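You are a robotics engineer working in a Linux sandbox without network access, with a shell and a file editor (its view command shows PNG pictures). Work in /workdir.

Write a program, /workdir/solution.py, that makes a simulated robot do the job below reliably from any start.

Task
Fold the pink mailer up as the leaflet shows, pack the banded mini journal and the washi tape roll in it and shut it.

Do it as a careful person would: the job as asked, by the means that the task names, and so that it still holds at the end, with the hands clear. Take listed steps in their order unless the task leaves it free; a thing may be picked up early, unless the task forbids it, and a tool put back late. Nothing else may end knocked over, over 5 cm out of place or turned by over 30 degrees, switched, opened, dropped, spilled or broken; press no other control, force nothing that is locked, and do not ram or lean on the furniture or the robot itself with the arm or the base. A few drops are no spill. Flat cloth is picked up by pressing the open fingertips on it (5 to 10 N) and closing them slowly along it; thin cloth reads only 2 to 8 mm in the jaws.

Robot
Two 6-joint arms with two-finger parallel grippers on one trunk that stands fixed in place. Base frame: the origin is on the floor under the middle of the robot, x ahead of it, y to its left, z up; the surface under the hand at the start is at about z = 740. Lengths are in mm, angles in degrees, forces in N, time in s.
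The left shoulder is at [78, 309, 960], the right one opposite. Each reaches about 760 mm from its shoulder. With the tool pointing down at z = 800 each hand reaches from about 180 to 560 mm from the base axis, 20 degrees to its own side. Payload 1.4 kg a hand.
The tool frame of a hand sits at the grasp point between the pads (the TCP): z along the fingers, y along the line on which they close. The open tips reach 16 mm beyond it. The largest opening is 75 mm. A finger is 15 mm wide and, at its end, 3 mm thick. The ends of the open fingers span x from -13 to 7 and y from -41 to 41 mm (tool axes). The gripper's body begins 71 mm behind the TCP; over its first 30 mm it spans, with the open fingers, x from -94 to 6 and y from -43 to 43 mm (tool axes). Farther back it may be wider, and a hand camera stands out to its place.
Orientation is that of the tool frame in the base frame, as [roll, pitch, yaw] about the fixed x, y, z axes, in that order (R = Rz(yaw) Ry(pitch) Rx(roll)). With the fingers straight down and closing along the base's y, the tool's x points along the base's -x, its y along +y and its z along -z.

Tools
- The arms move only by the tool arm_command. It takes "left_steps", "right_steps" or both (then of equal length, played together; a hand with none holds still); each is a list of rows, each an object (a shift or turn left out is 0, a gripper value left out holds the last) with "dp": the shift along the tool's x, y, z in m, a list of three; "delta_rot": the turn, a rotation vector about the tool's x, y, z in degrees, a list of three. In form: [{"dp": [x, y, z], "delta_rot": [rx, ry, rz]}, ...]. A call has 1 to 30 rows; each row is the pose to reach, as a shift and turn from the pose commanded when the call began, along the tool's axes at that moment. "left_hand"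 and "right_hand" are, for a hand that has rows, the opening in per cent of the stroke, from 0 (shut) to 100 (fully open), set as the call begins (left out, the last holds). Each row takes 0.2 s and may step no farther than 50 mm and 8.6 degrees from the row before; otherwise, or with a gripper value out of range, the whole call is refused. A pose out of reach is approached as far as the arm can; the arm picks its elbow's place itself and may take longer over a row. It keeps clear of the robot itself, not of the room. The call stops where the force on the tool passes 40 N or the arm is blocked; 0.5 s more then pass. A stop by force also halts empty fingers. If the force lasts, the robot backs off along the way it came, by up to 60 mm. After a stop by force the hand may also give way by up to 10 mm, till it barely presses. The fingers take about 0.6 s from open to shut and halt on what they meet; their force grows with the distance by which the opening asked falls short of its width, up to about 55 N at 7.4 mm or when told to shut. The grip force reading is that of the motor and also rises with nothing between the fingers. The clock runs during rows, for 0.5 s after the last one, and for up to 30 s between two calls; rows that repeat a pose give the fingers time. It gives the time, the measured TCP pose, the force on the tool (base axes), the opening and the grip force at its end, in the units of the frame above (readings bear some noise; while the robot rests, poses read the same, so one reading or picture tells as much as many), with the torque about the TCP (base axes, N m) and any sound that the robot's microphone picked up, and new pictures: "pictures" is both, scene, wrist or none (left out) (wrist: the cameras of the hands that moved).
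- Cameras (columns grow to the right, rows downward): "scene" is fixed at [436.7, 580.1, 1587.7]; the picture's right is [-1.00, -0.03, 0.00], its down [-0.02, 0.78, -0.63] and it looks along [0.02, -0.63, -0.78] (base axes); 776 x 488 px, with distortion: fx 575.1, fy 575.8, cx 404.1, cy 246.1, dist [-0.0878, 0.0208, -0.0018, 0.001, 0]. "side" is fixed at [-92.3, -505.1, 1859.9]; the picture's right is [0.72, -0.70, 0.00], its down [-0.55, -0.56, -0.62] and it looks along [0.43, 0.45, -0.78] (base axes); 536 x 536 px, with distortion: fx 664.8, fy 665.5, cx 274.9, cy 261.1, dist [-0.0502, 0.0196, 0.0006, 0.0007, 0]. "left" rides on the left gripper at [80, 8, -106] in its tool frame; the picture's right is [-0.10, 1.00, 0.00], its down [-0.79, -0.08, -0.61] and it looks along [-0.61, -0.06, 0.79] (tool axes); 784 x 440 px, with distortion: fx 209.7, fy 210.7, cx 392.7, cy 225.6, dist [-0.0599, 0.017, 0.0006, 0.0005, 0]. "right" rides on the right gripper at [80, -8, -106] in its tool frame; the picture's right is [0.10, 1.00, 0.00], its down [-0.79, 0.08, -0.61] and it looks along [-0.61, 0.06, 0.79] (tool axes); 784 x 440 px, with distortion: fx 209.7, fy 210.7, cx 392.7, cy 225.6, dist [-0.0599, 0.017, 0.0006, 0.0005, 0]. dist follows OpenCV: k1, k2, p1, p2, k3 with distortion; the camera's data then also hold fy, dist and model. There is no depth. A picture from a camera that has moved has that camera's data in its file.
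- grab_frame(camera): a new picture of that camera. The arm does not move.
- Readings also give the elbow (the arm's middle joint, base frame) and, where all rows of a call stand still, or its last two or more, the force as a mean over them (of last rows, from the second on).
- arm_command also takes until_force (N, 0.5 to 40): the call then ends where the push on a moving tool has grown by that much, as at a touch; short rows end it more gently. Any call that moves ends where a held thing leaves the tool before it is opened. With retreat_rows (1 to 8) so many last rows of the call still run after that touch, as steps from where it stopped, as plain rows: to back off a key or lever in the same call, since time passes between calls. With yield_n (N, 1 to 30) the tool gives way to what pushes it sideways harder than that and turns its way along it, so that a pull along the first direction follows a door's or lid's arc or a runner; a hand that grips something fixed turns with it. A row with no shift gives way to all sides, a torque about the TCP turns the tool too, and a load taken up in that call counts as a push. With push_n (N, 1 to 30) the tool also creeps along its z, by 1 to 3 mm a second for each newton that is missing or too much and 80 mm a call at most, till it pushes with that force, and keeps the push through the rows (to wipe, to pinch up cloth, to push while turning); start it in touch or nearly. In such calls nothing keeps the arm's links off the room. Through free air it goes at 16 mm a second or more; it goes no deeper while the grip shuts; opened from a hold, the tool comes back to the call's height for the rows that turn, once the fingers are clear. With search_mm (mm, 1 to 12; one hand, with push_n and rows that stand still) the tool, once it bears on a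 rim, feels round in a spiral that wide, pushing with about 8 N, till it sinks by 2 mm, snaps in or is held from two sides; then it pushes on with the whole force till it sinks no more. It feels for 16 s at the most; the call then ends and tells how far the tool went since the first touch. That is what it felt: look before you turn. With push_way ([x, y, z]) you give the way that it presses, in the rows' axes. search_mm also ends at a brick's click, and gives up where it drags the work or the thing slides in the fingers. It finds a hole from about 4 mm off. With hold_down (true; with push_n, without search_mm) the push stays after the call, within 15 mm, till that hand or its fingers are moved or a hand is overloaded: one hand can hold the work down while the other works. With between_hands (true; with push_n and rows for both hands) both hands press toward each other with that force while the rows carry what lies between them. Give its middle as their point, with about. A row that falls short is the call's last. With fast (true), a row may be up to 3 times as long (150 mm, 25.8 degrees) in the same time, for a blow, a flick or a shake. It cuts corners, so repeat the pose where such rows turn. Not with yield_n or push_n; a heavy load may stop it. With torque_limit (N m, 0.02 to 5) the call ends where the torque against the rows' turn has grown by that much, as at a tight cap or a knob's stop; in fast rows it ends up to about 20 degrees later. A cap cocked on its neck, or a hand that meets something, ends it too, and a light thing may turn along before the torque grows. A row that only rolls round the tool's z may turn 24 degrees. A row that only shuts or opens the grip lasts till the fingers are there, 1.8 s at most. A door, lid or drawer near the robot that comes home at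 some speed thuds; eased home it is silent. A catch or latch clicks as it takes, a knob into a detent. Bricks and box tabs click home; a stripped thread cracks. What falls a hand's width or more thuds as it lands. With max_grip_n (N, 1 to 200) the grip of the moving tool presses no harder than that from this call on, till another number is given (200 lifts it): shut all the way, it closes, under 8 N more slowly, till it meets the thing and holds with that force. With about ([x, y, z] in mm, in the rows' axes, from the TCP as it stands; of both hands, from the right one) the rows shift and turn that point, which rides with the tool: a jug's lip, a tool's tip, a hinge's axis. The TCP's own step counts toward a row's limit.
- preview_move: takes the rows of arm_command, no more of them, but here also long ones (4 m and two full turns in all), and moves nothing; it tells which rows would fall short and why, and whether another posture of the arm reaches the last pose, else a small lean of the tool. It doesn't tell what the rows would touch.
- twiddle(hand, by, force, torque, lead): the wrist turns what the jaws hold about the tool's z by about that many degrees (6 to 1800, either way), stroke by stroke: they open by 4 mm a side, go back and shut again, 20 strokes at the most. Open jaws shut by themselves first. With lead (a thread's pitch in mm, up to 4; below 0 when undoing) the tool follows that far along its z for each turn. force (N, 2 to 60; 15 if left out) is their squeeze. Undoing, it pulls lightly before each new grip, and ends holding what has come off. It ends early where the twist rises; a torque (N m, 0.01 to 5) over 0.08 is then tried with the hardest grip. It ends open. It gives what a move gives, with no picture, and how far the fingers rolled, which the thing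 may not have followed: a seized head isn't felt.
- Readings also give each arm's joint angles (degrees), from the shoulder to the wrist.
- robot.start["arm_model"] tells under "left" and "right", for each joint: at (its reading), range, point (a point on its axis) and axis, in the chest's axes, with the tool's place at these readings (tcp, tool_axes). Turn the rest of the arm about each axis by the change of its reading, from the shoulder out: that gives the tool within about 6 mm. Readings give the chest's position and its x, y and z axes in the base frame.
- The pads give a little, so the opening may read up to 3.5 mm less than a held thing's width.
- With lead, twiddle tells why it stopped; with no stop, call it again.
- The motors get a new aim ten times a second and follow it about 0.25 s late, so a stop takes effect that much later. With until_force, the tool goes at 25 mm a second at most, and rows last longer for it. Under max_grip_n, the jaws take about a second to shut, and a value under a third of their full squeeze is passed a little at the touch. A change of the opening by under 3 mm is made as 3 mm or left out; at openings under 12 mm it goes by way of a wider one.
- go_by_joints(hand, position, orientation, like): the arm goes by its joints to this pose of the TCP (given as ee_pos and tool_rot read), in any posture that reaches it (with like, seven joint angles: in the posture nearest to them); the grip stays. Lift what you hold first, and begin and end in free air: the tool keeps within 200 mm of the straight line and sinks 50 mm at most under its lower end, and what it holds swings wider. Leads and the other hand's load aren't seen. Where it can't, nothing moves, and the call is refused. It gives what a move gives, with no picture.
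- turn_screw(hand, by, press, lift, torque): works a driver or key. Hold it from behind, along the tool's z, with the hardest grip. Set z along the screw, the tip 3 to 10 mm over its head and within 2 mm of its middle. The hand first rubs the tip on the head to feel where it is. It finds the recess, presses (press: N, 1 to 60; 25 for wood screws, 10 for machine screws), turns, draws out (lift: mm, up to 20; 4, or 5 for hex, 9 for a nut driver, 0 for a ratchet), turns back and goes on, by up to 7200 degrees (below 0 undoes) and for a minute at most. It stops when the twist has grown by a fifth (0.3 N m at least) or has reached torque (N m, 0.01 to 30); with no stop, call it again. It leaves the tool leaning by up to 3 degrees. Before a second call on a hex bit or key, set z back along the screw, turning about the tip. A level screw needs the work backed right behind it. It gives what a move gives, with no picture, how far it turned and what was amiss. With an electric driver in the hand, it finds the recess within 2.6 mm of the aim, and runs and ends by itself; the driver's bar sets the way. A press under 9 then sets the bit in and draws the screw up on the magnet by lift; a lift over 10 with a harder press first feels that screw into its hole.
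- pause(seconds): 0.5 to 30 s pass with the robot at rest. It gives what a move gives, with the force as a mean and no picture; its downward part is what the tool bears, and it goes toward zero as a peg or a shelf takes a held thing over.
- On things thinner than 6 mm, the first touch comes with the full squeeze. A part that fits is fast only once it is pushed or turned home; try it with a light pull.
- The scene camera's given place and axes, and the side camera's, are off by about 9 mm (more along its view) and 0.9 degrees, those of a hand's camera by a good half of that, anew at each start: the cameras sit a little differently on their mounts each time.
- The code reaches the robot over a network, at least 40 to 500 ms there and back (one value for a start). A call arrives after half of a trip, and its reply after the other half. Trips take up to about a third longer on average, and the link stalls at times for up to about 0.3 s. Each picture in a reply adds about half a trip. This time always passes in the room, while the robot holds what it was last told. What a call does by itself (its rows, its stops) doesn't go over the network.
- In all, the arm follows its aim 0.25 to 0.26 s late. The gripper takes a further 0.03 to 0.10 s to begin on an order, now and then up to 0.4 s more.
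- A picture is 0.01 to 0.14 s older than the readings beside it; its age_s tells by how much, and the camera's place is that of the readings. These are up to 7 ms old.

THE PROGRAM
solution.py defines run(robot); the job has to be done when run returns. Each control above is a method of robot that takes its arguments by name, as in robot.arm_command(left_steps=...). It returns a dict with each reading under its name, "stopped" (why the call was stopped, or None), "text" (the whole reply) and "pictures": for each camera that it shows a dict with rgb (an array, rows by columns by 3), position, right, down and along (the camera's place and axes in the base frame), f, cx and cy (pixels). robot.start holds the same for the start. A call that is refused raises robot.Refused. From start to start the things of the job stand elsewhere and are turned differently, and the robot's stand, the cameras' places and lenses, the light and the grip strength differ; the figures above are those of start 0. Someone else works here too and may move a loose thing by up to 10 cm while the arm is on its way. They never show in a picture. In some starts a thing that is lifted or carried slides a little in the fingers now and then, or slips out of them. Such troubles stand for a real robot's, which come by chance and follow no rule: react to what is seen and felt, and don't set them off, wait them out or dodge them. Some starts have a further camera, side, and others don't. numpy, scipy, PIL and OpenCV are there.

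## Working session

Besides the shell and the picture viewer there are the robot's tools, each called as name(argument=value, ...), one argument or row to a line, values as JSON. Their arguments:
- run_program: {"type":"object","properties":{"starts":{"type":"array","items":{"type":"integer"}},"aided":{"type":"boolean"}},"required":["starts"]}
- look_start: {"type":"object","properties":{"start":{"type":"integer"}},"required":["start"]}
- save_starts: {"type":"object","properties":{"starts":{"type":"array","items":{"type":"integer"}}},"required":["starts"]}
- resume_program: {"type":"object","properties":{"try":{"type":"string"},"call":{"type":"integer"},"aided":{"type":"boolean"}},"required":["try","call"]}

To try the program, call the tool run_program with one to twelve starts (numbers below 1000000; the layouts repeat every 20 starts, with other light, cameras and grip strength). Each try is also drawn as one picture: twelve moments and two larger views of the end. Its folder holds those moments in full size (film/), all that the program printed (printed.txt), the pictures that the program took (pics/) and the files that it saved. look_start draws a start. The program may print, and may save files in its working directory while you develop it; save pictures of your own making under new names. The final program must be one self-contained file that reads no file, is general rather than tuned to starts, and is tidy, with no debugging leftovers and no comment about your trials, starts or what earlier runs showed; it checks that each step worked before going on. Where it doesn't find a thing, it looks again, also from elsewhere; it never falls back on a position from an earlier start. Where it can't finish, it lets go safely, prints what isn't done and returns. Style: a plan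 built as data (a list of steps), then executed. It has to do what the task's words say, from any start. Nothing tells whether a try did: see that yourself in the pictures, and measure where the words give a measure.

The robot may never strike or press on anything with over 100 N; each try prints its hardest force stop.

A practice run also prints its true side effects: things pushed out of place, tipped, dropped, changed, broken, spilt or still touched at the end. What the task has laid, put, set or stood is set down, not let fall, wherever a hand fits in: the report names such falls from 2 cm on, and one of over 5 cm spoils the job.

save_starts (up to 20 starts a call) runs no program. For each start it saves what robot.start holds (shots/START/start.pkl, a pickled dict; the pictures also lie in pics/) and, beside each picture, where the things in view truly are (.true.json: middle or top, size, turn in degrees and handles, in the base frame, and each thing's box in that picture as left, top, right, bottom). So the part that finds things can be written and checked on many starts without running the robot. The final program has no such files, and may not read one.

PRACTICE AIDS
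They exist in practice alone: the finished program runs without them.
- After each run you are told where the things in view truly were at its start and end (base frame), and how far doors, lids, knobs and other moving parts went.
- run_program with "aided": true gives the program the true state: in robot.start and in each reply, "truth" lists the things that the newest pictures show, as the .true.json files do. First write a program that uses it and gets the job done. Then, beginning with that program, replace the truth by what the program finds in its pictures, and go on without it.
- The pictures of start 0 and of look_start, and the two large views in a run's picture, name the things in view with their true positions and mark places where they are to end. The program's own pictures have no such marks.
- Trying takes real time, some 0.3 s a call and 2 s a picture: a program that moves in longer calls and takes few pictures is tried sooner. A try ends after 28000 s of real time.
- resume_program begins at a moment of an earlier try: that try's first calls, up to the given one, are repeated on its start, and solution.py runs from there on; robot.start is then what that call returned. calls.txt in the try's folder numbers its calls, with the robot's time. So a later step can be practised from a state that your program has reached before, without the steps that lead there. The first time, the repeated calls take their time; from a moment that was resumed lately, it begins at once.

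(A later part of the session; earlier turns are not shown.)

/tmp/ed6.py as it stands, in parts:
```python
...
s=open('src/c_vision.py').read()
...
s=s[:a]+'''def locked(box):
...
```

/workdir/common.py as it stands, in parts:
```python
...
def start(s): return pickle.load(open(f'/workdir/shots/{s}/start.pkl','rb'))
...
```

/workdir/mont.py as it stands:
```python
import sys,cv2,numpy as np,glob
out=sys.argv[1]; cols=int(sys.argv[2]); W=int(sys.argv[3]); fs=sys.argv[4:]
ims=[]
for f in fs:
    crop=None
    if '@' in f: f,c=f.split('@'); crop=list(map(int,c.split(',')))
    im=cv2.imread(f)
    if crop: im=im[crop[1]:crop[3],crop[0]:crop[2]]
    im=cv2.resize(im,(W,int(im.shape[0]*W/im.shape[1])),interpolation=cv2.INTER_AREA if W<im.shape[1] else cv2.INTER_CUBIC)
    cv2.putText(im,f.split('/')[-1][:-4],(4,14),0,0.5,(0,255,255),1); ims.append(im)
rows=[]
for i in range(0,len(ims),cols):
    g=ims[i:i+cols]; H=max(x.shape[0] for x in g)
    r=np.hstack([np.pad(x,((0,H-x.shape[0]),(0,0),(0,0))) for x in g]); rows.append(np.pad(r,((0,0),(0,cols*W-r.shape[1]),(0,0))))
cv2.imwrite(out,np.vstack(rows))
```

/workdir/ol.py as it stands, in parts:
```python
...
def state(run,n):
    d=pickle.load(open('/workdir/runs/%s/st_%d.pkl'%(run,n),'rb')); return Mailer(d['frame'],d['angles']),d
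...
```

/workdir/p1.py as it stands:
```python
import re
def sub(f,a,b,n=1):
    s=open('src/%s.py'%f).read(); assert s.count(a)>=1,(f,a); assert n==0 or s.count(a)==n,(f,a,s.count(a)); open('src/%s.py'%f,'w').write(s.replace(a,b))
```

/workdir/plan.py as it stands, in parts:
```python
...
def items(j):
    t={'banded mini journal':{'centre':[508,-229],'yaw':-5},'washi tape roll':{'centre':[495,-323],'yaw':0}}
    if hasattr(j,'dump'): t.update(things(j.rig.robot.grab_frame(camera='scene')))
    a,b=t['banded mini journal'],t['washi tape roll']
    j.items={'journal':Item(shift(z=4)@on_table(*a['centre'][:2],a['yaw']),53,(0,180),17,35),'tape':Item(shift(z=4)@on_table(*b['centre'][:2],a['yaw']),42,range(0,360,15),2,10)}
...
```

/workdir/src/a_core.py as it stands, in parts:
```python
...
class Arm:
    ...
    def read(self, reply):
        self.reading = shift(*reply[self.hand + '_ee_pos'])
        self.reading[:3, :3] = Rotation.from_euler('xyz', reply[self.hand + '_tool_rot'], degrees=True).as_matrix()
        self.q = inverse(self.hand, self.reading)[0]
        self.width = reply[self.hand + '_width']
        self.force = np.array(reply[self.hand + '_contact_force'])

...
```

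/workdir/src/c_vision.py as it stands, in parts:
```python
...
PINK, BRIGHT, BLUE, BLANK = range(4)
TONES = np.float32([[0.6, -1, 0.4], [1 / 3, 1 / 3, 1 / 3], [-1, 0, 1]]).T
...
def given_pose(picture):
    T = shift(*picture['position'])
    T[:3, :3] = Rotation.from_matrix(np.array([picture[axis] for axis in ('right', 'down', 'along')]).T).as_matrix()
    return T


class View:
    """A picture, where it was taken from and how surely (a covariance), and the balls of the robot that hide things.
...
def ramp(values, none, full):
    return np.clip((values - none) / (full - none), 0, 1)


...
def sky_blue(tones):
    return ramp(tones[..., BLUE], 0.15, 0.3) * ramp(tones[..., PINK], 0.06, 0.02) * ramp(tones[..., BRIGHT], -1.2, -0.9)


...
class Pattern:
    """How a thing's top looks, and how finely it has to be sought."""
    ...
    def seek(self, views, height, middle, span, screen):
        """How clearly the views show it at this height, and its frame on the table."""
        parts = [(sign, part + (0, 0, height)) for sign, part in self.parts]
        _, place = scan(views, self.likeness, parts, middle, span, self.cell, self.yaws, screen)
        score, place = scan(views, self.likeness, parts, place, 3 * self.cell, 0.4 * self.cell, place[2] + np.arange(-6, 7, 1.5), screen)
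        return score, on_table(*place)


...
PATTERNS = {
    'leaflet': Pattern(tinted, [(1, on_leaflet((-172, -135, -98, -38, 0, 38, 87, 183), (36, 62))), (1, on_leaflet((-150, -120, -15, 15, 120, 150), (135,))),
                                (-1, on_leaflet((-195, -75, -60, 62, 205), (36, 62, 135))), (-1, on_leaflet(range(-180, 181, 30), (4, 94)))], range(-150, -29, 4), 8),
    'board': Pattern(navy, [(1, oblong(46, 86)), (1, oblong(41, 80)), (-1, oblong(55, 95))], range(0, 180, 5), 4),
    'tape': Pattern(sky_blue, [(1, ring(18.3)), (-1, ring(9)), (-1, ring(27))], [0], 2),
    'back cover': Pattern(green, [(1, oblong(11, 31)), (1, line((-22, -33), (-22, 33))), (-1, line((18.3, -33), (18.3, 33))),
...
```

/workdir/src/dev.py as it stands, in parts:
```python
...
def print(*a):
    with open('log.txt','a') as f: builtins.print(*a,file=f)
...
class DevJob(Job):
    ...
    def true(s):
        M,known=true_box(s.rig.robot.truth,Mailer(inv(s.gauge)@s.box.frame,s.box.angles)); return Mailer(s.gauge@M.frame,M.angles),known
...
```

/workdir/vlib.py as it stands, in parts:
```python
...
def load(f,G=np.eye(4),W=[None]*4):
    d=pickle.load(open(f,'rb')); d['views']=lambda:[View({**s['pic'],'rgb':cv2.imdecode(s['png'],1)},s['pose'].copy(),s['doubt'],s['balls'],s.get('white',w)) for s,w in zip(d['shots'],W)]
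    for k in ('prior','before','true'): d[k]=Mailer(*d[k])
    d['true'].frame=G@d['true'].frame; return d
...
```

```bash
cd /workdir && cat src/c_vision.py
```

```text
# ---------------------------------------------------------------- seeing the mailer

NAMES = list(PANELS)
FACE = 1.5
GRID = np.array([100, 60])
PINK, BRIGHT, BLUE, BLANK = range(4)
TONES = np.float32([[0.6, -1, 0.4], [1 / 3, 1 / 3, 1 / 3], [-1, 0, 1]]).T


def panel_masks():
    masks = np.zeros((len(NAMES), 170, 201), np.uint8)
    for mask, name in zip(masks, NAMES):
        cv2.fillPoly(mask, [np.round((CORNERS[name][:, :2] + GRID) * 16).astype(np.int32)], 1, shift=4)
    return masks > 0


def rim_samples(step=5.0):
    """Points along each panel's outline: panel, place, outward direction, and the crease that lies there or -1."""
    flat, rows = Mailer(np.eye(4)).panels(), []
    for k, name in enumerate(NAMES):
        outline = CORNERS[name][:, :2]
        sense = np.sign(cv2.contourArea(outline.astype(np.float32), True))
        kin = [(other, other) for other in CREASES if PANELS[other][0] == name] + [(PANELS[name][0], name)] * (k > 0)
        for a, b in zip(outline, np.roll(outline, -1, 0)):
            length = np.linalg.norm(b - a)
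            out = sense * np.array([b[1] - a[1], a[0] - b[0], 0]) / length
            for share in (np.arange(int(length / step) - 1) + 1) / max(1, int(length / step)):
                point, fold = np.r_[a + (b - a) * share, 0], -1
                for other, owner in kin:
                    beyond = apply(inv(flat[other]) @ flat[name], point + 0.5 * out)[:2]
                    if cv2.pointPolygonTest(CORNERS[other][:, :2].astype(np.float32), tuple(map(float, beyond)), False) > 0:
                        fold = NAMES.index(owner)
                rows.append((k, point, out, fold))
    return [np.array(column) for column in zip(*rows)]


def lineage():
    """[panel, crease] is True where the panel turns with that crease."""
    table = np.eye(len(NAMES), dtype=bool)
    for k, name in enumerate(NAMES[1:], 1):
        table[k] |= table[NAMES.index(PANELS[name][0])]
    return table[:, 1:]


MASKS, CARRIED = panel_masks(), lineage()
RIM_PANEL, RIM_POINT, RIM_OUT, RIM_FOLD = rim_samples()
SPLITS = np.cumsum([len(CORNERS[name]) for name in NAMES])[:-1]


def unit(v):
    return v / np.linalg.norm(v, axis=-1, keepdims=True)


def given_pose(picture):
    T = shift(*picture['position'])
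    T[:3, :3] = Rotation.from_matrix(np.array([picture[axis] for axis in ('right', 'down', 'along')]).T).as_matrix()
    return T


class View:
    """A picture, where it was taken from and how surely (a covariance), and the balls of the robot that hide things.
    Its tones are counted from white, those of the bare table. Pink that glare has paled is restored, and where glare
    has left no colour at all the picture is blank."""

    def __init__(self, picture, pose, doubt, balls, white=None):
        self.picture, self.pose, self.doubt, self.balls = picture, pose, doubt, balls
        logs = cv2.GaussianBlur(np.log(picture['rgb'].astype(np.float32) + 8), (0, 0), 0.7)
        self.tones, self.size = logs @ TONES, np.array(logs.shape[1::-1])
        self.white = self.table_tones() if white is None else white
        self.tones -= self.white
        glare = np.interp(cv2.erode(picture['rgb'][..., 1], np.ones((5, 5))), (170, 195, 210, 222, 235), (0, 0.3, 0.8, 1.6, 2.5))
        self.tones[..., PINK] += glare * np.maximum(self.tones[..., PINK] - 0.025, 0)
        self.tones = np.dstack([self.tones, ramp(picture['rgb'][..., 1].astype(np.float32), 238, 250)])

    def table_tones(self):
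        table = np.mgrid[250:500:12, -350:450:12, TABLE:TABLE + 1].reshape(3, -1).T
        table = self.sample(self.project(table[self.shows(table)])[None])[0] if self.shows(table).sum() > 60 else self.tones[::8, ::8].reshape(-1, 3)
        table = table[table[:, BRIGHT] > np.percentile(table[:, BRIGHT], 80) - 0.5]
        return np.median(table[table[:, PINK] < np.percentile(table[:, PINK], 15) + 0.08], 0)

    def project(self, points):
        local = (points - self.pose[:3, 3]) @ self.pose[:3, :3]
        x, y = np.moveaxis(local[..., :2] / np.maximum(local[..., 2:], 1), -1, 0)
        (k1, k2, p1, p2, k3), r, p = self.picture['dist'], np.minimum(x * x + y * y, 7), self.picture
        grow = 1 + r * (k1 + r * (k2 + r * k3))
        return np.stack([p['f'] * (x * grow + 2 * p1 * x * y + p2 * (r + 2 * x * x)) + p['cx'],
                         p['fy'] * (y * grow + p1 * (r + 2 * y * y) + 2 * p2 * x * y) + p['cy']], -1)

    def sample(self, pixels):
        return cv2.remap(self.tones, pixels.astype(np.float32), None, cv2.INTER_LINEAR, borderMode=cv2.BORDER_REPLICATE)

    def shows(self, points):
        """Which points lie in the picture and are not behind the robot."""
        pixels, rays, middles = self.project(points), points - self.pose[:3, 3], self.balls[:, :3] - self.pose[:3, 3]
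        along = unit(rays) @ middles.T
        near = np.sum(middles ** 2, 1) - along ** 2 < self.balls[:, 3] ** 2
        blocked = near & (along > 0) & (along < np.linalg.norm(rays, axis=1)[:, None] + 15)
        return (pixels > 5).all(1) & (pixels < self.size - 6).all(1) & (rays @ self.pose[:3, 2] > 25) & ~blocked.any(1)

    def cast(self, frames, points):
        """How far before each point [panel, point] the line of sight meets a panel; -inf where it doesn't."""
        origin = np.einsum('kji,kj->ki', frames[:, :3, :3], self.pose[:3, 3] - frames[:, :3, 3])[:, None]
        rays = points - self.pose[:3, 3]
        local = rays @ frames[:, :3, :3]
        share = (FACE * np.sign(origin[..., 2]) - origin[..., 2]) / (local[..., 2] + 1e-9)
        cell = np.clip(origin[..., :2] + local[..., :2] * share[..., None] + GRID + 0.5, 0, [200, 169]).astype(int)
        met = MASKS[np.arange(len(frames))[:, None], cell[..., 1], cell[..., 0]] & (share > 0)
        return np.where(met, (1 - share) * np.linalg.norm(rays, axis=1), -np.inf)

    def edges(self, box):
        """The edges that the mailer should show: rim samples, their places, pixels and normals, and which are its outline."""
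        frames = frames_of(box)
        R, origin = frames[RIM_PANEL, :3, :3], frames[RIM_PANEL, :3, 3]
        side = np.sign(np.sum((self.pose[:3, 3] - origin) * R[..., 2], 1))
        bend = np.array([0] + [box.angles[name] for name in CREASES] + [0])[RIM_FOLD] * side
        local = RIM_POINT - RIM_OUT * FACE * np.tan(np.radians(np.clip(bend, 0, 130) / 2))[:, None]
        points = origin + np.einsum('nij,nj->ni', R, local) + R[..., 2] * (FACE * side)[:, None]
        sight = points - self.pose[:3, 3]
        facing = -side * np.sum(unit(sight) * R[..., 2], 1)
        index = np.flatnonzero((facing > 0.15) & ((RIM_FOLD < 0) | (np.abs(bend) > 25)))
        index = index[self.shows(points[index])]
        points, sight, R = points[index], sight[index], R[index]
        out = np.einsum('nij,nj->ni', R, RIM_OUT[index])
        along = np.cross(out, R[..., 2])
        across = unit(np.cross(along, sight))
        across *= np.sign(np.sum(across * out, 1))[:, None] * np.linalg.norm(sight, axis=1)[:, None] / self.picture['f']
        inside, outside = (self.cast(frames, points + across * k) for k in (-2, 3))
        own = RIM_PANEL[index], np.arange(len(index))
        hidden = inside.max(0) > inside[own] + 0.5
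        outside[own] = -np.inf
        behind = outside.argmax(0)
        backed = np.isfinite(outside.max(0))
        level = np.abs(np.sum(frames[behind, :3, 2] * R[..., 2], 1)) > 0.93
        covered = (outside.max(0) > 4) & (RIM_FOLD[index] < 0)
        keep = ~hidden & ~covered & ~(backed & level & (outside.max(0) > -12))
        pixels = self.project(points)
        normals = unit(self.project(points + along) - pixels) @ [[0, 1], [-1, 0]]
        normals *= np.sign(np.sum(normals * (self.project(points + across) - pixels), 1))[:, None]
        return index[keep], points[keep], pixels[keep], normals[keep], ~backed[keep]

    def match(self, pixels, normals, outline, reach):
        """Search across each edge for the picture's own: how far out it lies, and how clear it is."""
        if not len(pixels):
            return np.zeros(0), np.zeros(0)
        steps = np.arange(-reach - 2.5, reach + 2.6, 0.5)
        across = pixels[:, None] + steps[:, None] * normals[:, None]
        aside = (normals @ [[0, 1.5], [-1.5, 0]])[:, None]
        tones = sum(self.sample(across + k * aside) for k in (-1, 0, 1)) / 3
        fall, offsets = tones[:, 2:-8] - tones[:, 8:-2], steps[5:-5]
        pink = pinkness(tones[:, :-10])
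        clear = np.where(outline[:, None], fall[..., PINK] / 0.2, (np.abs(fall[..., BRIGHT]) + fall[..., PINK]) / 0.3) * pink
        clear = np.maximum(clear, np.clip(fall[..., BRIGHT] / 0.4, 0, 1) * tones[:, :-10, BLANK] - 0.1)
        rows, best = np.arange(len(pixels)), np.argmax(np.tanh(clear) * (1 - 0.5 * (offsets / reach) ** 2), 1)
        for _ in range(3):
            best = np.clip(best + np.argmax([clear[rows, np.clip(best + k, 0, len(offsets) - 1)] for k in (-1, 0, 1)], 0) - 1, 1, len(offsets) - 2)
        a, b, c = (clear[rows, best + k] for k in (-1, 0, 1))
        peak = offsets[best] + np.clip(0.25 * (a - c) / np.minimum(a - 2 * b + c, -1e-6), -0.5, 0.5)
        return peak, np.clip((b - 0.25) / 0.4, 0, 1)

    @cached_property
    def votes(self):
        """At half size: 1 where the picture is pink, -1 where it isn't, 0 where it is black, blank or behind the robot."""
        tones = self.tones[::2, ::2]
        votes = pinkness(tones) - (1 - pinkness(tones)) * ramp(tones[..., BRIGHT], -1.5, -1.1) * (1 - 0.9 * tones[..., BLANK])
        rays = self.balls[:, :3] - self.pose[:3, 3]
        ahead = unit(rays) @ self.pose[:3, 2] > 0.35
        across = unit(np.cross(rays, self.pose[:3, 2] + 1e-6))
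        ways = np.array([across * cos(a) + np.cross(unit(rays), across) * sin(a) for a in range(0, 360, 40)])
        for rim in self.project(self.balls[:, :3] + ways * self.balls[:, 3:]).transpose(1, 0, 2)[ahead]:
            cv2.fillConvexPoly(votes, np.int32(np.clip(rim / 2, -3000, 3000)), 0)
        return votes

    def overlap(self, corners):
        """How much more pink than other colours the panels with these corners cover, in pixels."""
        mask, pixels = np.zeros(self.votes.shape, np.uint8), np.int32(np.clip(self.project(corners), -4000, 4000) * 4)
        for outline in np.split(pixels, SPLITS):
            cv2.fillPoly(mask, [outline], 1, shift=3)
        return 4 * cv2.mean(self.votes, mask)[0] * cv2.countNonZero(mask)

    def support(self, box):
        """How many points of the mailer's outline should be seen, and how many of them are."""
        _, _, pixels, normals, outline = self.edges(box)
        if not outline.any():
            return np.zeros(2)
        offsets, clear = self.match(pixels[outline], normals[outline], outline[outline], 4)
        seen, inside = (clear > 0.3) & (np.abs(offsets) < 2), self.sample((pixels - 3 * normals)[None, outline])[0]
        return np.array([np.sum(seen | (inside[:, BLANK] < 0.5) & (inside[:, BRIGHT] > -1.5)), seen.sum()])


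def ramp(values, none, full):
    return np.clip((values - none) / (full - none), 0, 1)


def pinkness(tones):
    return ramp(tones[..., PINK], 0.06, 0.18)


def rosy(tones):
    return ramp(tones[..., PINK], 0.02, 0.13) * ramp(tones[..., BLUE], 0.1, -0.05)


def tinted(tones):
    return ramp(tones[..., PINK], 0.02, 0.1)


def table_top(tones):
    return np.maximum(pinkness(tones), ramp(tones[..., BRIGHT], -0.9, -0.6) * ramp(tones[..., BLUE], -0.45, -0.25))


def sky_blue(tones):
    return ramp(tones[..., BLUE], 0.15, 0.3) * ramp(tones[..., PINK], 0.06, 0.02) * ramp(tones[..., BRIGHT], -1.2, -0.9)


def green(tones):
    return ramp(tones[..., PINK], -0.03, -0.07)


def plain(tones):
    return 1 - tinted(tones) - sky_blue(tones)


def navy(tones):
    return ramp(tones[..., BRIGHT], -0.35, -0.65) * ramp(np.abs(tones[..., PINK] - 0.11), 0.1, 0.06) * ramp(tones[..., BLUE], -0.1, 0.05)


def evidence(views, likeness, grid, screen=None, inside=False):
    """How the views vote on a colour at a grid of points. What lies in line with the mailer screen is passed over;
    inside it, only what lies behind its panels."""
    votes, points = 0, grid.reshape(-1, 3)
    for view in views:
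        shown = view.shows(points)
        if screen is not None:
            shown &= view.cast(frames_of(screen), points).max(0) <= (0 if inside else -np.inf)
        votes = votes + (2 * likeness(view.sample(view.project(grid))) - 1) * shown.reshape(grid.shape[:2])
    return votes


def scan(views, likeness, parts, middle, span, cell, yaws, screen=None):
    """Search the table round middle for a thing. Its parts are (sign, dots): dots that have its colour, or that lack it.
    Gives how well the views, each adding up to 1, bear out the weakest part at the best place, and that place."""
    dots = np.vstack([part for _, part in parts])
    rim, count = int(np.hypot(*dots[:, :2].T).max() / cell) + 1, int(span / cell)
    steps = np.arange(-count - rim, count + rim + 1) * cell
    grid = np.stack(np.meshgrid(middle[0] + steps, middle[1] + steps, [TABLE], indexing='ij'), -1)[:, :, 0]
    maps = {height: evidence(views, likeness, grid + (0, 0, height), screen) for height in set(dots[:, 2])}

    def agreement(part, yaw):
        cells = np.round(apply(rot(z=yaw), part)[:, :2] / cell).astype(int) + rim
        return sum(maps[height][i:i + 2 * count + 1, k:k + 2 * count + 1] for (i, k), height in zip(cells, part[:, 2])) / len(part)

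    found = []
    for yaw in yaws:
        scores = np.array([sign * agreement(part, yaw) for sign, part in parts])
        score = (2 * scores.min(0) + scores.mean(0)) / 3
        i, k = np.unravel_index(score.argmax(), score.shape)
        found.append((score[i, k], (*grid[i + rim, k + rim, :2], yaw)))
    return max(found)


def ring(radius, x=0, y=0):
    return np.array([(x + radius * cos(a), y + radius * sin(a), 0) for a in np.linspace(0, 360, 4 + int(radius), endpoint=False)])


def line(*corners):
    return np.array([(*p, 0) for a, b in zip(corners, corners[1:]) for p in np.linspace(a, b, 10)])


def oblong(x, y):
    return line((-x, -y), (x, -y), (x, y), (-x, y), (-x, -y))


class Pattern:
    """How a thing's top looks, and how finely it has to be sought."""

    def __init__(self, likeness, parts, yaws, cell):
        self.likeness, self.parts, self.yaws, self.cell = likeness, parts, yaws, cell

    def seek(self, views, height, middle, span, screen):
        """How clearly the views show it at this height, and its frame on the table."""
        parts = [(sign, part + (0, 0, height)) for sign, part in self.parts]
        _, place = scan(views, self.likeness, parts, middle, span, self.cell, self.yaws, screen)
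        score, place = scan(views, self.likeness, parts, place, 3 * self.cell, 0.4 * self.cell, place[2] + np.arange(-6, 7, 1.5), screen)
        return score, on_table(*place)


def on_leaflet(xs, ys):
    return np.array([(x, y * cos(LEAFLET_SLOPE), y * sin(LEAFLET_SLOPE)) for x in xs for y in ys])


LEAFLET_SLOPE = 59
PATTERNS = {
    'leaflet': Pattern(tinted, [(1, on_leaflet((-172, -135, -98, -38, 0, 38, 87, 183), (36, 62))), (1, on_leaflet((-150, -120, -15, 15, 120, 150), (135,))),
                                (-1, on_leaflet((-195, -75, -60, 62, 205), (36, 62, 135))), (-1, on_leaflet(range(-180, 181, 30), (4, 94)))], range(-150, -29, 4), 8),
    'board': Pattern(navy, [(1, oblong(46, 86)), (1, oblong(41, 80)), (-1, oblong(55, 95))], range(0, 180, 5), 4),
    'tape': Pattern(sky_blue, [(1, ring(18.3)), (-1, ring(9)), (-1, ring(27))], [0], 2),
    'back cover': Pattern(green, [(1, oblong(11, 31)), (1, line((-22, -33), (-22, 33))), (-1, line((18.3, -33), (18.3, 33))),
                                  (-1, line((-20, -43), (20, -43))), (-1, line((-20, 43), (20, 43)))], range(0, 360, 8), 2.5),
    'cover': Pattern(rosy, [(1, line((18.3, -33), (18.3, 33))), (1, ring(6, 2, 4.5)), (-1, line((-20, -30), (-20, 30))),
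                            (-1, line((-15, 24), (11, 24), (11, 33))), (-1, line((-15, -18), (11, -18), (11, -33)))], range(0, 360, 8), 2.5)}


def flat_doubt(distance, angle):
    """The doubt of a mailer that lies on the table and whose creases are known."""
    return np.r_[distance, distance, 1e-3, 1e-3, 1e-3, angle, [1e-3] * len(CREASES)]


def find(box, views):
    """The mailer, folded as it is, wherever it stands on the table."""
    dots = Mailer(np.eye(4), box.angles).dots()[::9]
    dots[:, 2] = np.round(dots[:, 2] / 30) * 30
    return box.placed(*scan(views, pinkness, [(1, dots)], (350, 130), 300, 8, range(-180, 180, 5))[1])


def frames_of(box):
    frames = box.panels()
    return np.array([frames[name] for name in NAMES])


def fit(box, views, doubt, reaches=(16, 8, 4, 3)):
    """Move the mailer, its creases and the cameras onto the edges in the pictures.
    doubt is how far the mailer's six freedoms and its creases may be off. Gives the mailer and the covariance."""
    count = len(doubt)
    prior = inv(block_diag(np.diag(np.square(doubt)), *[view.doubt for view in views]))
    x, given, starts = np.zeros(len(prior)), box, [view.pose for view in views]
    for reach in reaches:
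        seen = []
        for view in views:
            index, points, pixels, normals, outline = view.edges(box)
            offsets, clear = view.match(pixels, normals, outline, reach)
            frames = frames_of(box)[RIM_PANEL[index]]
            local = np.einsum('nji,nj->ni', frames[:, :3, :3], points - frames[:, :3, 3])
            seen.append((RIM_PANEL[index], local, pixels + offsets[:, None] * normals, normals, clear * np.where(outline, 1, 0.35)))
        for scale in np.array([0.6, 0.35, 0.2]) * reach + 0.3:
            frames, A, b = frames_of(box), prior.copy(), -prior @ x
            for k, (view, (panel, local, found, normals, weight)) in enumerate(zip(views, seen)):
                points = np.einsum('nij,nj->ni', frames[panel, :3, :3], local) + frames[panel, :3, 3]
                pixels = view.project(points)
                miss = np.sum((found - pixels) * normals, 1)
                pull = np.sum((view.project(points + 0.1 * np.eye(3)[:, None]) - pixels) * normals, 2).T * 10
                J = np.zeros((len(miss), len(x)))
                J[:, :6] = np.c_[pull, np.radians(np.cross(points - box.frame[:3, 3], pull))]
                levers = np.cross(points[:, None] - frames[1:, :3, 3], pull[:, None])
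                J[:, 6:count] = np.radians(np.sum(levers * frames[1:, :3, 0], 2)) * CARRIED[panel]
                J[:, count + 6 * k:][:, :6] = -np.c_[pull, np.radians(np.cross(points - view.pose[:3, 3], pull))]
                weight = weight / (1 + (miss / scale) ** 2) ** 2 / max(2.0, reach / 2) ** 2
                A += J.T @ (J * weight[:, None])
                b += J.T @ (weight * miss)
            x = x + np.linalg.solve(A, b)
            box = Mailer(nudged(given.frame, x[:6]), {name: given.angles[name] + d for name, d in zip(CREASES, x[6:])})
            for view, start, step in zip(views, starts, x[count:].reshape(-1, 6)):
                view.pose = nudged(start, step)
    return box, inv(A)


def support(box, views):
    """The share of the mailer's outline that the views bear out."""
    expected, seen = sum(view.support(box) for view in views)
    return seen / max(expected, 30)


def coverage(box, views):
    """A function that tells how well variants of the mailer cover the pink in the views, in square mm."""
    sizes = [np.linalg.norm(box.dots() - view.pose[:3, 3], axis=1).min() / view.picture['f'] for view in views]

    def covered(variant):
        corners = variant.corners()
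        return sum(view.overlap(corners) * size ** 2 for view, size in zip(views, sizes))
    return covered


def climb(box, views, variants):
    """Go from variant to variant of the mailer for as long as it then covers the pink markedly better."""
    covered = coverage(box, views)
    for _ in range(20):
        other = max(variants(box), key=covered)
        if covered(other) < covered(box) + MARKED:
            break
        box = other
    return box


MARKED = 500
MOST_FOLDED = {'ear': 110, 'wing': 110, 'inner': 110, 'top': 100, 'flap': 100}
FLAP_STATES = [(0, 0, 0), (0, 50, 10), (25, 45, 10), (50, 50, 10), (52, 55, 63), (75, 70, 70), (90, 93, 86)]


def refolded(box):
    for name, change in product(CREASES, (-80, -40, -15, 15, 40, 80)):
        if (-75 if 'wing' in name else -20) < box.angles[name] + change < MOST_FOLDED.get(name.split()[-1], 95):
            yield box.folded({name: box.angles[name] + change})
    for side, angles in product(HANDS, FLAP_STATES):
        yield box.folded(dict(zip((side + ' outer', side + ' top', side + ' inner'), angles)))


def displaced(box):
    for step, size in product(np.diag([1, 1, 0.5]), (-40, -12, 12, 40)):
        yield box.placed(*place_of(box.frame) + size * step)


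def rolled(side):
    """The creases of a side whose inner wall is rolled in."""
    return {side + ' outer': 90, side + ' top': 93, side + ' inner': 86, side + ' front ear': 90, side + ' back ear': 90}


def locked(box):
    """The creases that rolled side walls keep from moving; no other side wall stays upright."""
    return {name: angle for side in HANDS if box.angles[side + ' outer'] > 83 for name, angle in rolled(side).items()}


def follow(box, before, views, grip=None, held=()):
    """The mailer in the views, where it is expected as box and was last seen as before.
    grip is the pose of a hand that has it aloft, and held are the panels that cannot have sprung."""
    starts = [view.pose for view in views]

    def fitted(guess, *others):
        for view, start in zip(views, starts):
            view.pose = start
        creases = np.array([min(14, 5 + max(abs(guess.angles[name] - other.angles[name]) for other in others) / 3) for name in CREASES])
        creases[np.isin(CREASES, list(locked(guess)))] = 0.1
        return fit(guess, views, np.r_[(8, 8, 2, 0.7, 0.7, 3) if grip is None else (8, 8, 8, 5, 5, 5), creases])[0]

    def slipped(box):
        for angle in (-15, -5, 5, 15):
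            yield Mailer(grip @ rot(y=angle) @ inv(grip) @ box.frame, box.angles)

    def sprung(box):
        return (other for other in refolded(box) if all(np.allclose(other.panel(name), box.panel(name)) for name in held))

    box = climb(box.placed(*place_of(box.frame)), views, displaced) if grip is None else climb(box, views, slipped)
    found = fitted(box, before)
    if grip is None and support(found, views) < 0.5:
        found = max(found, fitted(climb(find(box, views), views, displaced), before), key=coverage(box, views))
    other = climb(found, views, sprung)
    if other is not found:
        found = fitted(other.folded(locked(other)), before, found)
    return found.folded(locked(found))
```

```bash
cd /workdir && ls runs/146_start76/pics | awk -F_ '$1>=585 && $1<=625' | grep png | tr '\n' ' '; sed -n 497,516p runs/146_start76/calls.txt | tr '\n' ';'; ls runs/146_start76/pics | wc -l; cat src/c2_eyes.py
```

```text
587_right.png 588_scene.png 589_side.png 592_scene.png 593_side.png 594_left.png 595_right.png 596_scene.png 597_side.png 598_left.png 599_right.png 602_scene.png 603_side.png 604_left.png 605_right.png 606_scene.png 607_side.png 608_left.png 609_right.png 612_right.png 613_scene.png 614_side.png 617_scene.png 618_side.png 619_left.png 620_right.png 497 789.9 s grab_frame;498 793.0 s arm_command;499 795.0 s arm_command;500 799.5 s arm_command;501 799.7 s grab_frame;502 800.0 s grab_frame;503 800.2 s grab_frame;504 800.5 s grab_frame;505 801.9 s arm_command;506 802.8 s arm_command;507 802.9 s grab_frame;508 803.2 s grab_frame;509 803.5 s grab_frame;510 807.4 s arm_command;511 808.4 s arm_command;512 808.5 s grab_frame;513 808.8 s grab_frame;514 809.0 s grab_frame;515 809.3 s grab_frame;516 809.9 s grab_frame;764


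# ---------------------------------------------------------------- the cameras

ARM_DOUBT = np.array([12, 6, 6, 0.7, 1, 0.7, 1, 1, 1, 3, 1.5, 2.5, 4, 4, 6, 0.5, 0.5, 0.5])
TRUNK = np.array([(x, y, 860, 50) for x in (0, 60, 125) for y in range(-360, 361, 45)] + [(0, 0, z, 45) for z in range(900, 1500, 50)])


def spread(distance, angle):
    return np.diag(np.square([distance] * 3 + [angle] * 3))


class Eyes:
    """Takes pictures, and learns from pictures of the flat mailer where the cameras and the arms truly are."""

    def __init__(self, rig):
        self.rig = rig
        self.given = {name: given_pose(picture) for name, picture in rig.reply['pictures'].items()}
        for hand in HANDS:
            self.given[hand] = inv(rig[hand].reading) @ self.given[hand]
        self.reset()

    def reset(self):
        self.fixed = {name: pose for name, pose in self.given.items() if name not in HANDS}
        self.sightings, self.whites, self.calibrated = [], {}, False

    def doubt(self, name, trusted):
        if not self.calibrated:
            return spread(10, 3) if name in HANDS else spread(8, 0.7)
        return spread(0.6, 0.2) if name == trusted else spread(2, 0.4) if name in HANDS else spread(1.5, 0.08)

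    def robot_balls(self):
        balls = [TRUNK]
        for hand, arm in self.rig.arms.items():
            q = inverse(hand, arm.pose)[0]
            base, _, elbow = forward(hand, q)[1][:3]
            balls += [arm_shape(hand, q, arm.width), np.c_[np.linspace(base, elbow, 8), [48] * 8]]
        return np.vstack(balls)

    def place(self, name, q, push=np.zeros(6)):
        return self.rig[name].place(q, push) @ self.rig[name].mount @ self.given[name]

    def view(self, name, trusted=None, picture=None):
        picture = picture or self.rig.robot.grab_frame(camera=name)['pictures'][name]
        pose = self.place(name, self.rig[name].q, self.rig[name].push) if name in HANDS else self.fixed[name]
        balls = self.robot_balls()
        balls = balls[np.linalg.norm(balls[:, :3] - pose[:3, 3], axis=1) > balls[:, 3] + 25]
        white = np.median(self.whites[name], 0) if self.calibrated else None
        view = View(picture, pose, self.doubt(name, trusted), balls + (0, 0, 0, 6), white)
        if not self.calibrated:
            self.whites.setdefault(name, []).append(view.white)
        return view

    def views(self, names=None, trusted=None):
        return [self.view(name, trusted) for name in names or [*self.fixed, *HANDS]]

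    def sighted(self, name):
        return sum(name == other for other, *_ in self.sightings)

    def sight(self, name, view, box):
        """Note where a camera is, seen from the flat mailer. False if its picture doesn't show that well."""
        _, doubt = fit(box, [view], flat_doubt(1e-3, 1e-3), (20, 12, 8, 4, 3))
        expected, seen = view.support(box)
        if seen < max(25 if name in HANDS else 60, 0.7 * expected):
            return False
        weights = np.linalg.cholesky(inv(doubt[-6:, -6:] + spread(0.4, 0.1))).T
        self.sightings.append((name, self.rig[name].q if name in HANDS else None, inv(box.frame) @ view.pose, weights))
        return True

    def calibrate(self, box):
        """Explain all sightings by the errors of the arms and the place of the mailer, which is given back."""
        def misses(x):
            for k, hand in enumerate(HANDS):
                self.rig[hand].calibrate(x[3 + 18 * k:][:18] * ARM_DOUBT)
            frame, rows = on_table(*x[:3]), [x[3:]]
            for name, q, pose, weights in self.sightings:
                if name in HANDS:
                    rows.append(weights @ gap(self.place(name, q), frame @ pose))
                else:
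                    rows.append(gap(self.given[name], frame @ pose) / np.repeat([8, 0.7], 3))
            return np.concatenate(rows)

        x = np.concatenate([place_of(box.frame)] + [self.rig[hand].errors / ARM_DOUBT for hand in HANDS])
        miss, step, trust = misses(x), 0, 1
        J = np.array([misses(x + 0.01 * way) - miss for way in np.eye(len(x))]).T * 100
        for _ in range(10):
            step = -np.linalg.solve(J.T * trust @ J, J.T * trust @ miss)
            trust = 1 / np.hypot(1, (miss + J @ step) / 2)
        x = x + step
        self.miss = misses(x)[36:]  #dev
        misses(x)
        self.fixed.update({name: on_table(*x[:3]) @ pose for name, _, pose, _ in self.sightings if name not in HANDS})
        for arm in self.rig.arms.values():
            arm.aim = arm.pose
        return Mailer(on_table(*x[:3]))
```

```bash
cd /workdir && ls runs/146_start76/pics | grep png | sort -n | awk -F_ '$1>=535 && $1<=560' | tr '\n' ' '; cd runs/146_start76/pics; python3 ../../../mont.py ../../../v/m.png 2 620 $(ls | grep png | sort -n | awk -F_ '$1>=596 && $1<=599')
```

```text
537_right.png 538_scene.png 539_side.png 542_scene.png 543_side.png 544_left.png 545_right.png 546_scene.png 547_side.png 548_left.png 549_right.png 552_scene.png 553_side.png 554_left.png 555_right.png 556_scene.png 557_side.png 558_left.png 559_right.png 
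```

View /workdir/v/m.png

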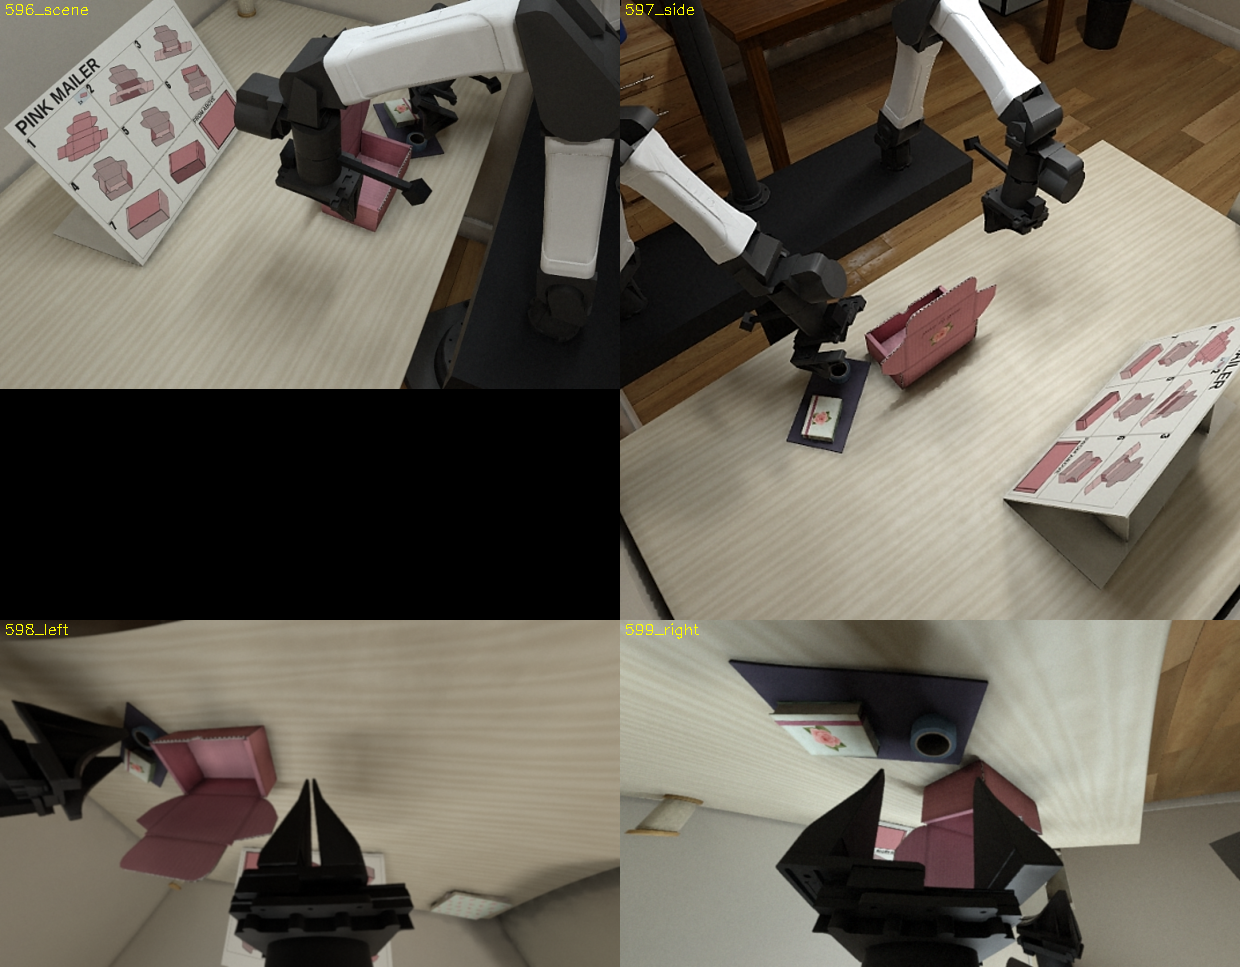

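```bash
cd /workdir && cat > t2.py <<'E'
exec(open('ol.py').read())
np.set_printoptions(precision=2)
box,d=state('146_start76',575)
W={k:np.median(v,0) for k,v in d['eyes']['whites'].items()}
for f,cam,row,cols in (('599_right','right',152,range(360,440,5)),('596_scene','scene',172,range(505,540,3)),('597_side','side',322,range(172,206,3))):
    im=cv2.imread('runs/146_start76/pics/%s.png'%f)[...,::-1]
    t=cv2.GaussianBlur(np.log(im.astype(np.float32)+8),(0,0),0.7)@TONES-W[cam]
    print(f); 
    for k,n in enumerate('PBU'): print('  ',n,t[row,list(cols),k])
    print('   sky',sky_blue(t[row,list(cols)]))
E
python3 t2.py; grep -h hover runs/14[06]_start*/log.txt | awk '{print $2}' | sort -n | tr '\n' ' '
```

```text
599_right
   P [ 0.09  0.09 -0.03  0.02 -0.01  0.05 -0.01  0.08  0.07 -0.    0.03  0.03 -0.03  0.01  0.11  0.13]
   B [-1.7  -1.82 -1.02 -0.83 -2.64 -3.03 -2.89 -2.97 -2.89 -2.95 -2.73 -0.78 -0.87 -1.21 -1.41 -1.28]
   U [ 0.17  0.23  0.35 -0.07 -0.1   0.1   0.18  0.02  0.02  0.07 -0.1  -0.01  0.39  0.34  0.2   0.23]
   sky [0.  0.  0.6 0.  0.  0.  0.  0.  0.  0.  0.  0.  1.  0.  0.  0. ]
596_scene
   P [ 0.15  0.04  0.    0.06 -0.01  0.03  0.05  0.04  0.    0.03 -0.01  0.01]
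   B [-1.61 -1.66 -0.99 -2.51 -2.58 -2.48 -2.37 -2.23 -1.89 -1.91 -1.8  -1.76]
   U [ 0.2   0.3   0.28 -0.06 -0.06  0.03 -0.07 -0.04 -0.11 -0.07 -0.07 -0.02]
   sky [0.   0.   0.58 0.   0.   0.   0.   0.   0.   0.   0.   0.  ]
597_side
   P [ 0.02  0.05  0.03  0.05  0.02  0.06 -0.06  0.03 -0.    0.07  0.11  0.12]
   B [-1.86 -1.81 -1.78 -1.65 -2.78 -2.97 -2.95 -2.28 -1.13 -1.53 -1.56 -1.38]
   U [-0.02 -0.07 -0.06 -0.09  0.02  0.05  0.14  0.01  0.26  0.33  0.28  0.24]
   sky [0.   0.   0.   0.   0.   0.   0.   0.   0.18 0.   0.   0.  ]
0.06 0.21 0.3 0.97 0.98 1.04 1.06 1.1 1.13 1.18 1.27 1.4 1.42 1.52 1.59 1.61 1.62 1.68 1.72 1.87 1.9 1.93 1.94 1.95 2.01 2.07 2.07 2.13 2.18 2.2 2.28 2.3 2.37 2.45 2.59 2.61 2.62 2.64 2.78 2.79 2.86 3.43 
```

```bash
cd /workdir && ls -t *.py | head -40 | tr '\n' ' '; grep -l "seek" *.py | tr '\n' ' '; cat vlib.py | head -40
```

```text
t2.py t1.py j3.py solution.py e.py reg.py g4.py g3.py ex.py lim.py tr.py g2.py t9.py f2.py f1.py z15.py z14.py z13.py z12.py q1.py q2.py x10.py x9.py p2.py z11.py z10.py z9.py x8.py z8.py x7.py x6.py z7.py x5.py z6.py p4.py l9.py p3.py z5.py z4.py p1.py p2.py p3.py p4.py solution.py w1.py w6.py x9.py import pickle,json,glob,time,sys
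for _f in ('a_core','b_model','c_vision','c2_eyes'): exec(open('/workdir/src/%s.py'%_f).read())
np.set_printoptions(precision=2, suppress=True, linewidth=200)
def draw(view,box,scale=2,reach=4):
    im=cv2.resize(view.picture['rgb'][...,::-1].copy(),None,fx=scale,fy=scale,interpolation=cv2.INTER_CUBIC)
    i,P,uv,n,o=view.edges(box); off,cl=view.match(uv,n,o,reach)
    for p,a,b,c in zip(uv,o,off,cl):
        good=c>0.3 and abs(b)<1.5
        cv2.circle(im,tuple(np.round((p+.5)*scale-.5).astype(int).tolist()),2 if scale>1 else 1,((0,200,0) if a else (255,160,0)) if good else ((0,0,255) if a else (0,220,255)),-1)
    return im,uv
def crop(im,uv,scale=2,m=25):
    if not len(uv): return im[:50,:50]
    lo=np.maximum(uv.min(0)-m,0)*scale; hi=(uv.max(0)+m)*scale; return im[int(lo[1]):int(hi[1]),int(lo[0]):int(hi[0])]
def sheet(ims,path,W=1560):
    rows=[[]]
    for im in ims:
        if sum(i.shape[1] for i in rows[-1])+im.shape[1]>W and rows[-1]: rows.append([])
        rows[-1].append(im)
    out=[]
    for r in rows:
        H=max(i.shape[0] for i in r); x=np.hstack([np.pad(i,((0,H-i.shape[0]),(0,4),(0,0))) for i in r])[:,:W]; out.append(np.pad(x,((0,4),(0,W-x.shape[1]),(0,0))))
    cv2.imwrite(path,np.vstack(out))
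def load(f,G=np.eye(4),W=[None]*4):
    d=pickle.load(open(f,'rb')); d['views']=lambda:[View({**s['pic'],'rgb':cv2.imdecode(s['png'],1)},s['pose'].copy(),s['doubt'],s['balls'],s.get('white',w)) for s,w in zip(d['shots'],W)]
    for k in ('prior','before','true'): d[k]=Mailer(*d[k])
    d['true'].frame=G@d['true'].frame; return d
def short(n): return ''.join(w[0] for w in n.split()) if ' ' in n else n
def looks(run):
    fs=sorted(glob.glob('/workdir/runs/%s/look_*.pkl'%run)); G=np.eye(4)
    if run.startswith('116') or run.startswith('115'):
        d=load(fs[0]); G=d['prior'].frame@inv(on_table(*place_of(d['true'].frame)))
    W=np.median([[v.white for v in load(f)['views']()] for f in fs[:3]],0)
    return [(f,G,W) for f in fs]
def err(d,box):
    e={k:np.linalg.norm(d['true'].corners_of(k)-box.corners_of(k),axis=1).max() for k in d['known']+['floor']}; k=max(e,key=e.get); return e[k],k
def adiff(d,box,least=4): return ' '.join('%s=%.0f(%.0f)'%(short(n),d['true'].angles[n],box.angles[n]) for n in d['known'] if abs(d['true'].angles[n]-box.angles[n])>least)
```

```bash
cd /workdir && cat p2.py | head -50; echo ------; cat p4.py | head -40
```

```text
from p1 import sub
S='d_skills'
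# seat and check by the click
sub(S,'''        self.seat_tab(hand)
        self.box = self.box.folded({hand + ' top': 93, hand + ' inner': 86, 'front': 88})
        self.look(hand)
        require(hand + ' inner' in locked(self.box), 'the %s wall sprang back' % hand)
        self.press_wall(hand)
''','''        for attempt in range(3):
            if attempt:
                flap = SideFlap(self.box, hand)
                self.go(hand, flap.jaws((-16.5, 75), 90, 26, ahead=28), width=26, dwell=2)
                self.go(hand, flap.jaws((-16.5, 16), 90, 26), speed=50)
            self.seat_tab(hand, clicks)
            self.box = self.box.folded({hand + ' top': 93, hand + ' inner': 86, 'front': 88})
            self.look(hand)
            require(hand + ' inner' in locked(self.box), 'the %s wall sprang back' % hand)
            self.press_wall(hand)
            if self.rig.clicks > clicks:
                return
        raise Trouble('the %s tab did not click home' % hand)
''')
sub(S,'''        flap, arm = SideFlap(self.box, hand), self.rig[hand]
        slant =''','''        flap, arm, clicks = SideFlap(self.box, hand), self.rig[hand], self.rig.clicks
        slant =''')
sub(S,'''    def seat_tab(self, hand):
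        """Pinch the foot of a rolled wall over its slot and stroke it down."""''','''    def seat_tab(self, hand, clicks):
        """Pinch the foot of a rolled wall over its slot and stroke it down; with no new click, once more in a lighter pinch."""''')
sub(S,'''        for width in (5, 11, 8):
            self.go(hand, pinch(17, 2, 2), width=width, speed=15, dwell=3)
        require(arm.width < 12, 'the %s wall did not close on its ears' % hand)
        self.peek('shut', hand, all=[hand + ' outer', hand + ' top', hand + ' inner'])  #dev
        self.go(hand, pinch(16, 6, 7), pinch(12, 13, 7), speed=15, dwell=3)
        self.peek('slid', hand, all=[hand + ' outer', hand + ' top', hand + ' inner'])  #dev
        self.go(hand, pinch(12, 2, 2), speed=30)
''','''        for widths in ((5, 11, 8), (12.5, 9)):
            for width in widths:
                self.go(hand, pinch(17, 2, 2), width=width, speed=15, dwell=3)
                print('  pinch', width, arm.width, self.rig.reply[hand + '_finger_force'])  #dev
            require(arm.width < 12, 'the %s wall did not close on its ears' % hand)
            self.peek('shut', hand, all=[hand + ' outer', hand + ' top', hand + ' inner'])  #dev
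            self.go(hand, pinch(16, 6, 7), pinch(12, 13.5, 7), speed=15, dwell=3)
            self.peek('slid', hand, all=[hand + ' outer', hand + ' top', hand + ' inner'])  #dev
            self.go(hand, pinch(12, 2, 2), speed=30)
            if self.rig.clicks > clicks:
                break
''')
sub(S,"self.go(hand, finger(58), finger(59, 14), speed=14, dwell=3)","self.go(hand, finger(58), self.bearing_down(hand, finger(59), 16.5), speed=14, dwell=3)")
sub(S,'''        def finger(height, force=0):
            return SideFlap(self.box, hand).jaws((-3.5, height), 90, 0, (0, -force), 15)
------
from p1 import sub
sub('d_skills','''        score, frame = PATTERNS[name].seek(self.eyes.views(), CARD + 16, self.box.frame[:2, 3], 65, self.box, inside=True)
        x, y, _ = apply(inv(self.level()), frame[:3, 3])
        print('  packed?', name, round(score, 2), round(x), round(y))  #dev
        return score > 0.6 and abs(x) < 65 and abs(y) < 35
''','''        grid = apply(self.level(), np.mgrid[-72:73:2, -44:45:2, 19:20][..., 0].transpose(1, 2, 0))
        area = 4 * np.sum(evidence(self.eyes.views(), ITEMS[name].colour, grid, self.box, inside=True) > 0)
        print('  packed?', name, area)  #dev
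        return area > ITEMS[name].area
''')
sub('d_skills','''# An item's size, the turns at which it is gripped, how far behind its middle and how hard, and its place across the floor.
Item = namedtuple('Item', 'width length turns offset squeeze place')
ITEMS = {'tape': Item(42, 42, range(0, 360, 15), 2, 10, 32), 'journal': Item(53, 74, (0, 180), 17, 35, -26)}''','''# An item's width; the turns at which it is gripped, how far behind its middle and how hard; its place across the floor;
# and the colour that it shows there, over at least so many square mm.
Item = namedtuple('Item', 'width turns offset squeeze place colour area')
ITEMS = {'tape': Item(42, range(0, 360, 15), 2, 10, 32, sky_blue, 70), 'journal': Item(53, (0, 180), 17, 35, -26, plain, 1600)}''')
sub('c_vision','''def navy(tones):''','''def plain(tones):
    return 1 - tinted(tones) - sky_blue(tones)


def navy(tones):''')
sub('c_vision',"def scan(views, likeness, parts, middle, span, cell, yaws, **hiding):","def scan(views, likeness, parts, middle, span, cell, yaws, screen=None):")
sub('c_vision',"grid + (0, 0, height), **hiding) for","grid + (0, 0, height), screen) for")
sub('c_vision',"def seek(self, views, height, middle, span, screen, inside=False):","def seek(self, views, height, middle, span, screen):")
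sub('c_vision',"screen=screen, inside=inside)","screen)",2)
```

```bash
cd /workdir && ls shots | wc -l && cat > t3.py <<'E'
exec(open('ol.py').read())
import glob,json
np.set_printoptions(precision=2)
def mk(lo,hi): return lambda t: ramp(t[...,BLUE],0.15,0.3)*ramp(t[...,PINK],0.06,0.02)*ramp(t[...,BRIGHT],lo,hi)
fs=[mk(-1.2,-0.9),mk(-1.45,-1.1),mk(-1.7,-1.3)]; R=[]
for s in range(100,160):
    st=pickle.load(open('shots/%d/start.pkl'%s,'rb'))
    for cam in ('scene','side','right'):
        if cam not in st['pictures']: continue
        tr=json.load(open(glob.glob('shots/%d/pics/*%s.true.json'%(s,cam))[0])); tr=tr.get('things',tr) if isinstance(tr,dict) else tr
        t=[x for x in tr if x['name']=='washi tape roll']
        if not t: continue
        c=np.array(t[0].get('centre') or t[0].get('middle')); p=st['pictures'][cam]
        v=View(p,given_pose(p),None,np.array([[0,0,0,1.]])); row=[]
        for f in fs:
            P=Pattern(f,PATTERNS['tape'].parts,[0],2); sc,fr=P.seek([v],20,c[:2],150,None); row+=[sc,np.linalg.norm(fr[:2,3]-c[:2])]
        R.append(row)
R=np.array(R); print(len(R))
for k in range(3):
    ok=R[:,2*k+1]<30; print(k,'found',ok.sum(),'scores',np.percentile(R[ok,2*k],[2,10,25,50]),'wrong',np.sort(R[~ok,2*k])[-5:])
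E
timeout 500 python3 t3.py
```

```text
120
180
0 found 144 scores [0.01 0.32 0.56 0.75] wrong [0.71 0.72 0.73 0.77 1.  ]
1 found 148 scores [0.01 0.32 0.54 0.65] wrong [0.64 0.68 0.69 0.71 0.99]
2 found 149 scores [0.01 0.32 0.52 0.59] wrong [0.63 0.64 0.65 0.68 0.92]
```

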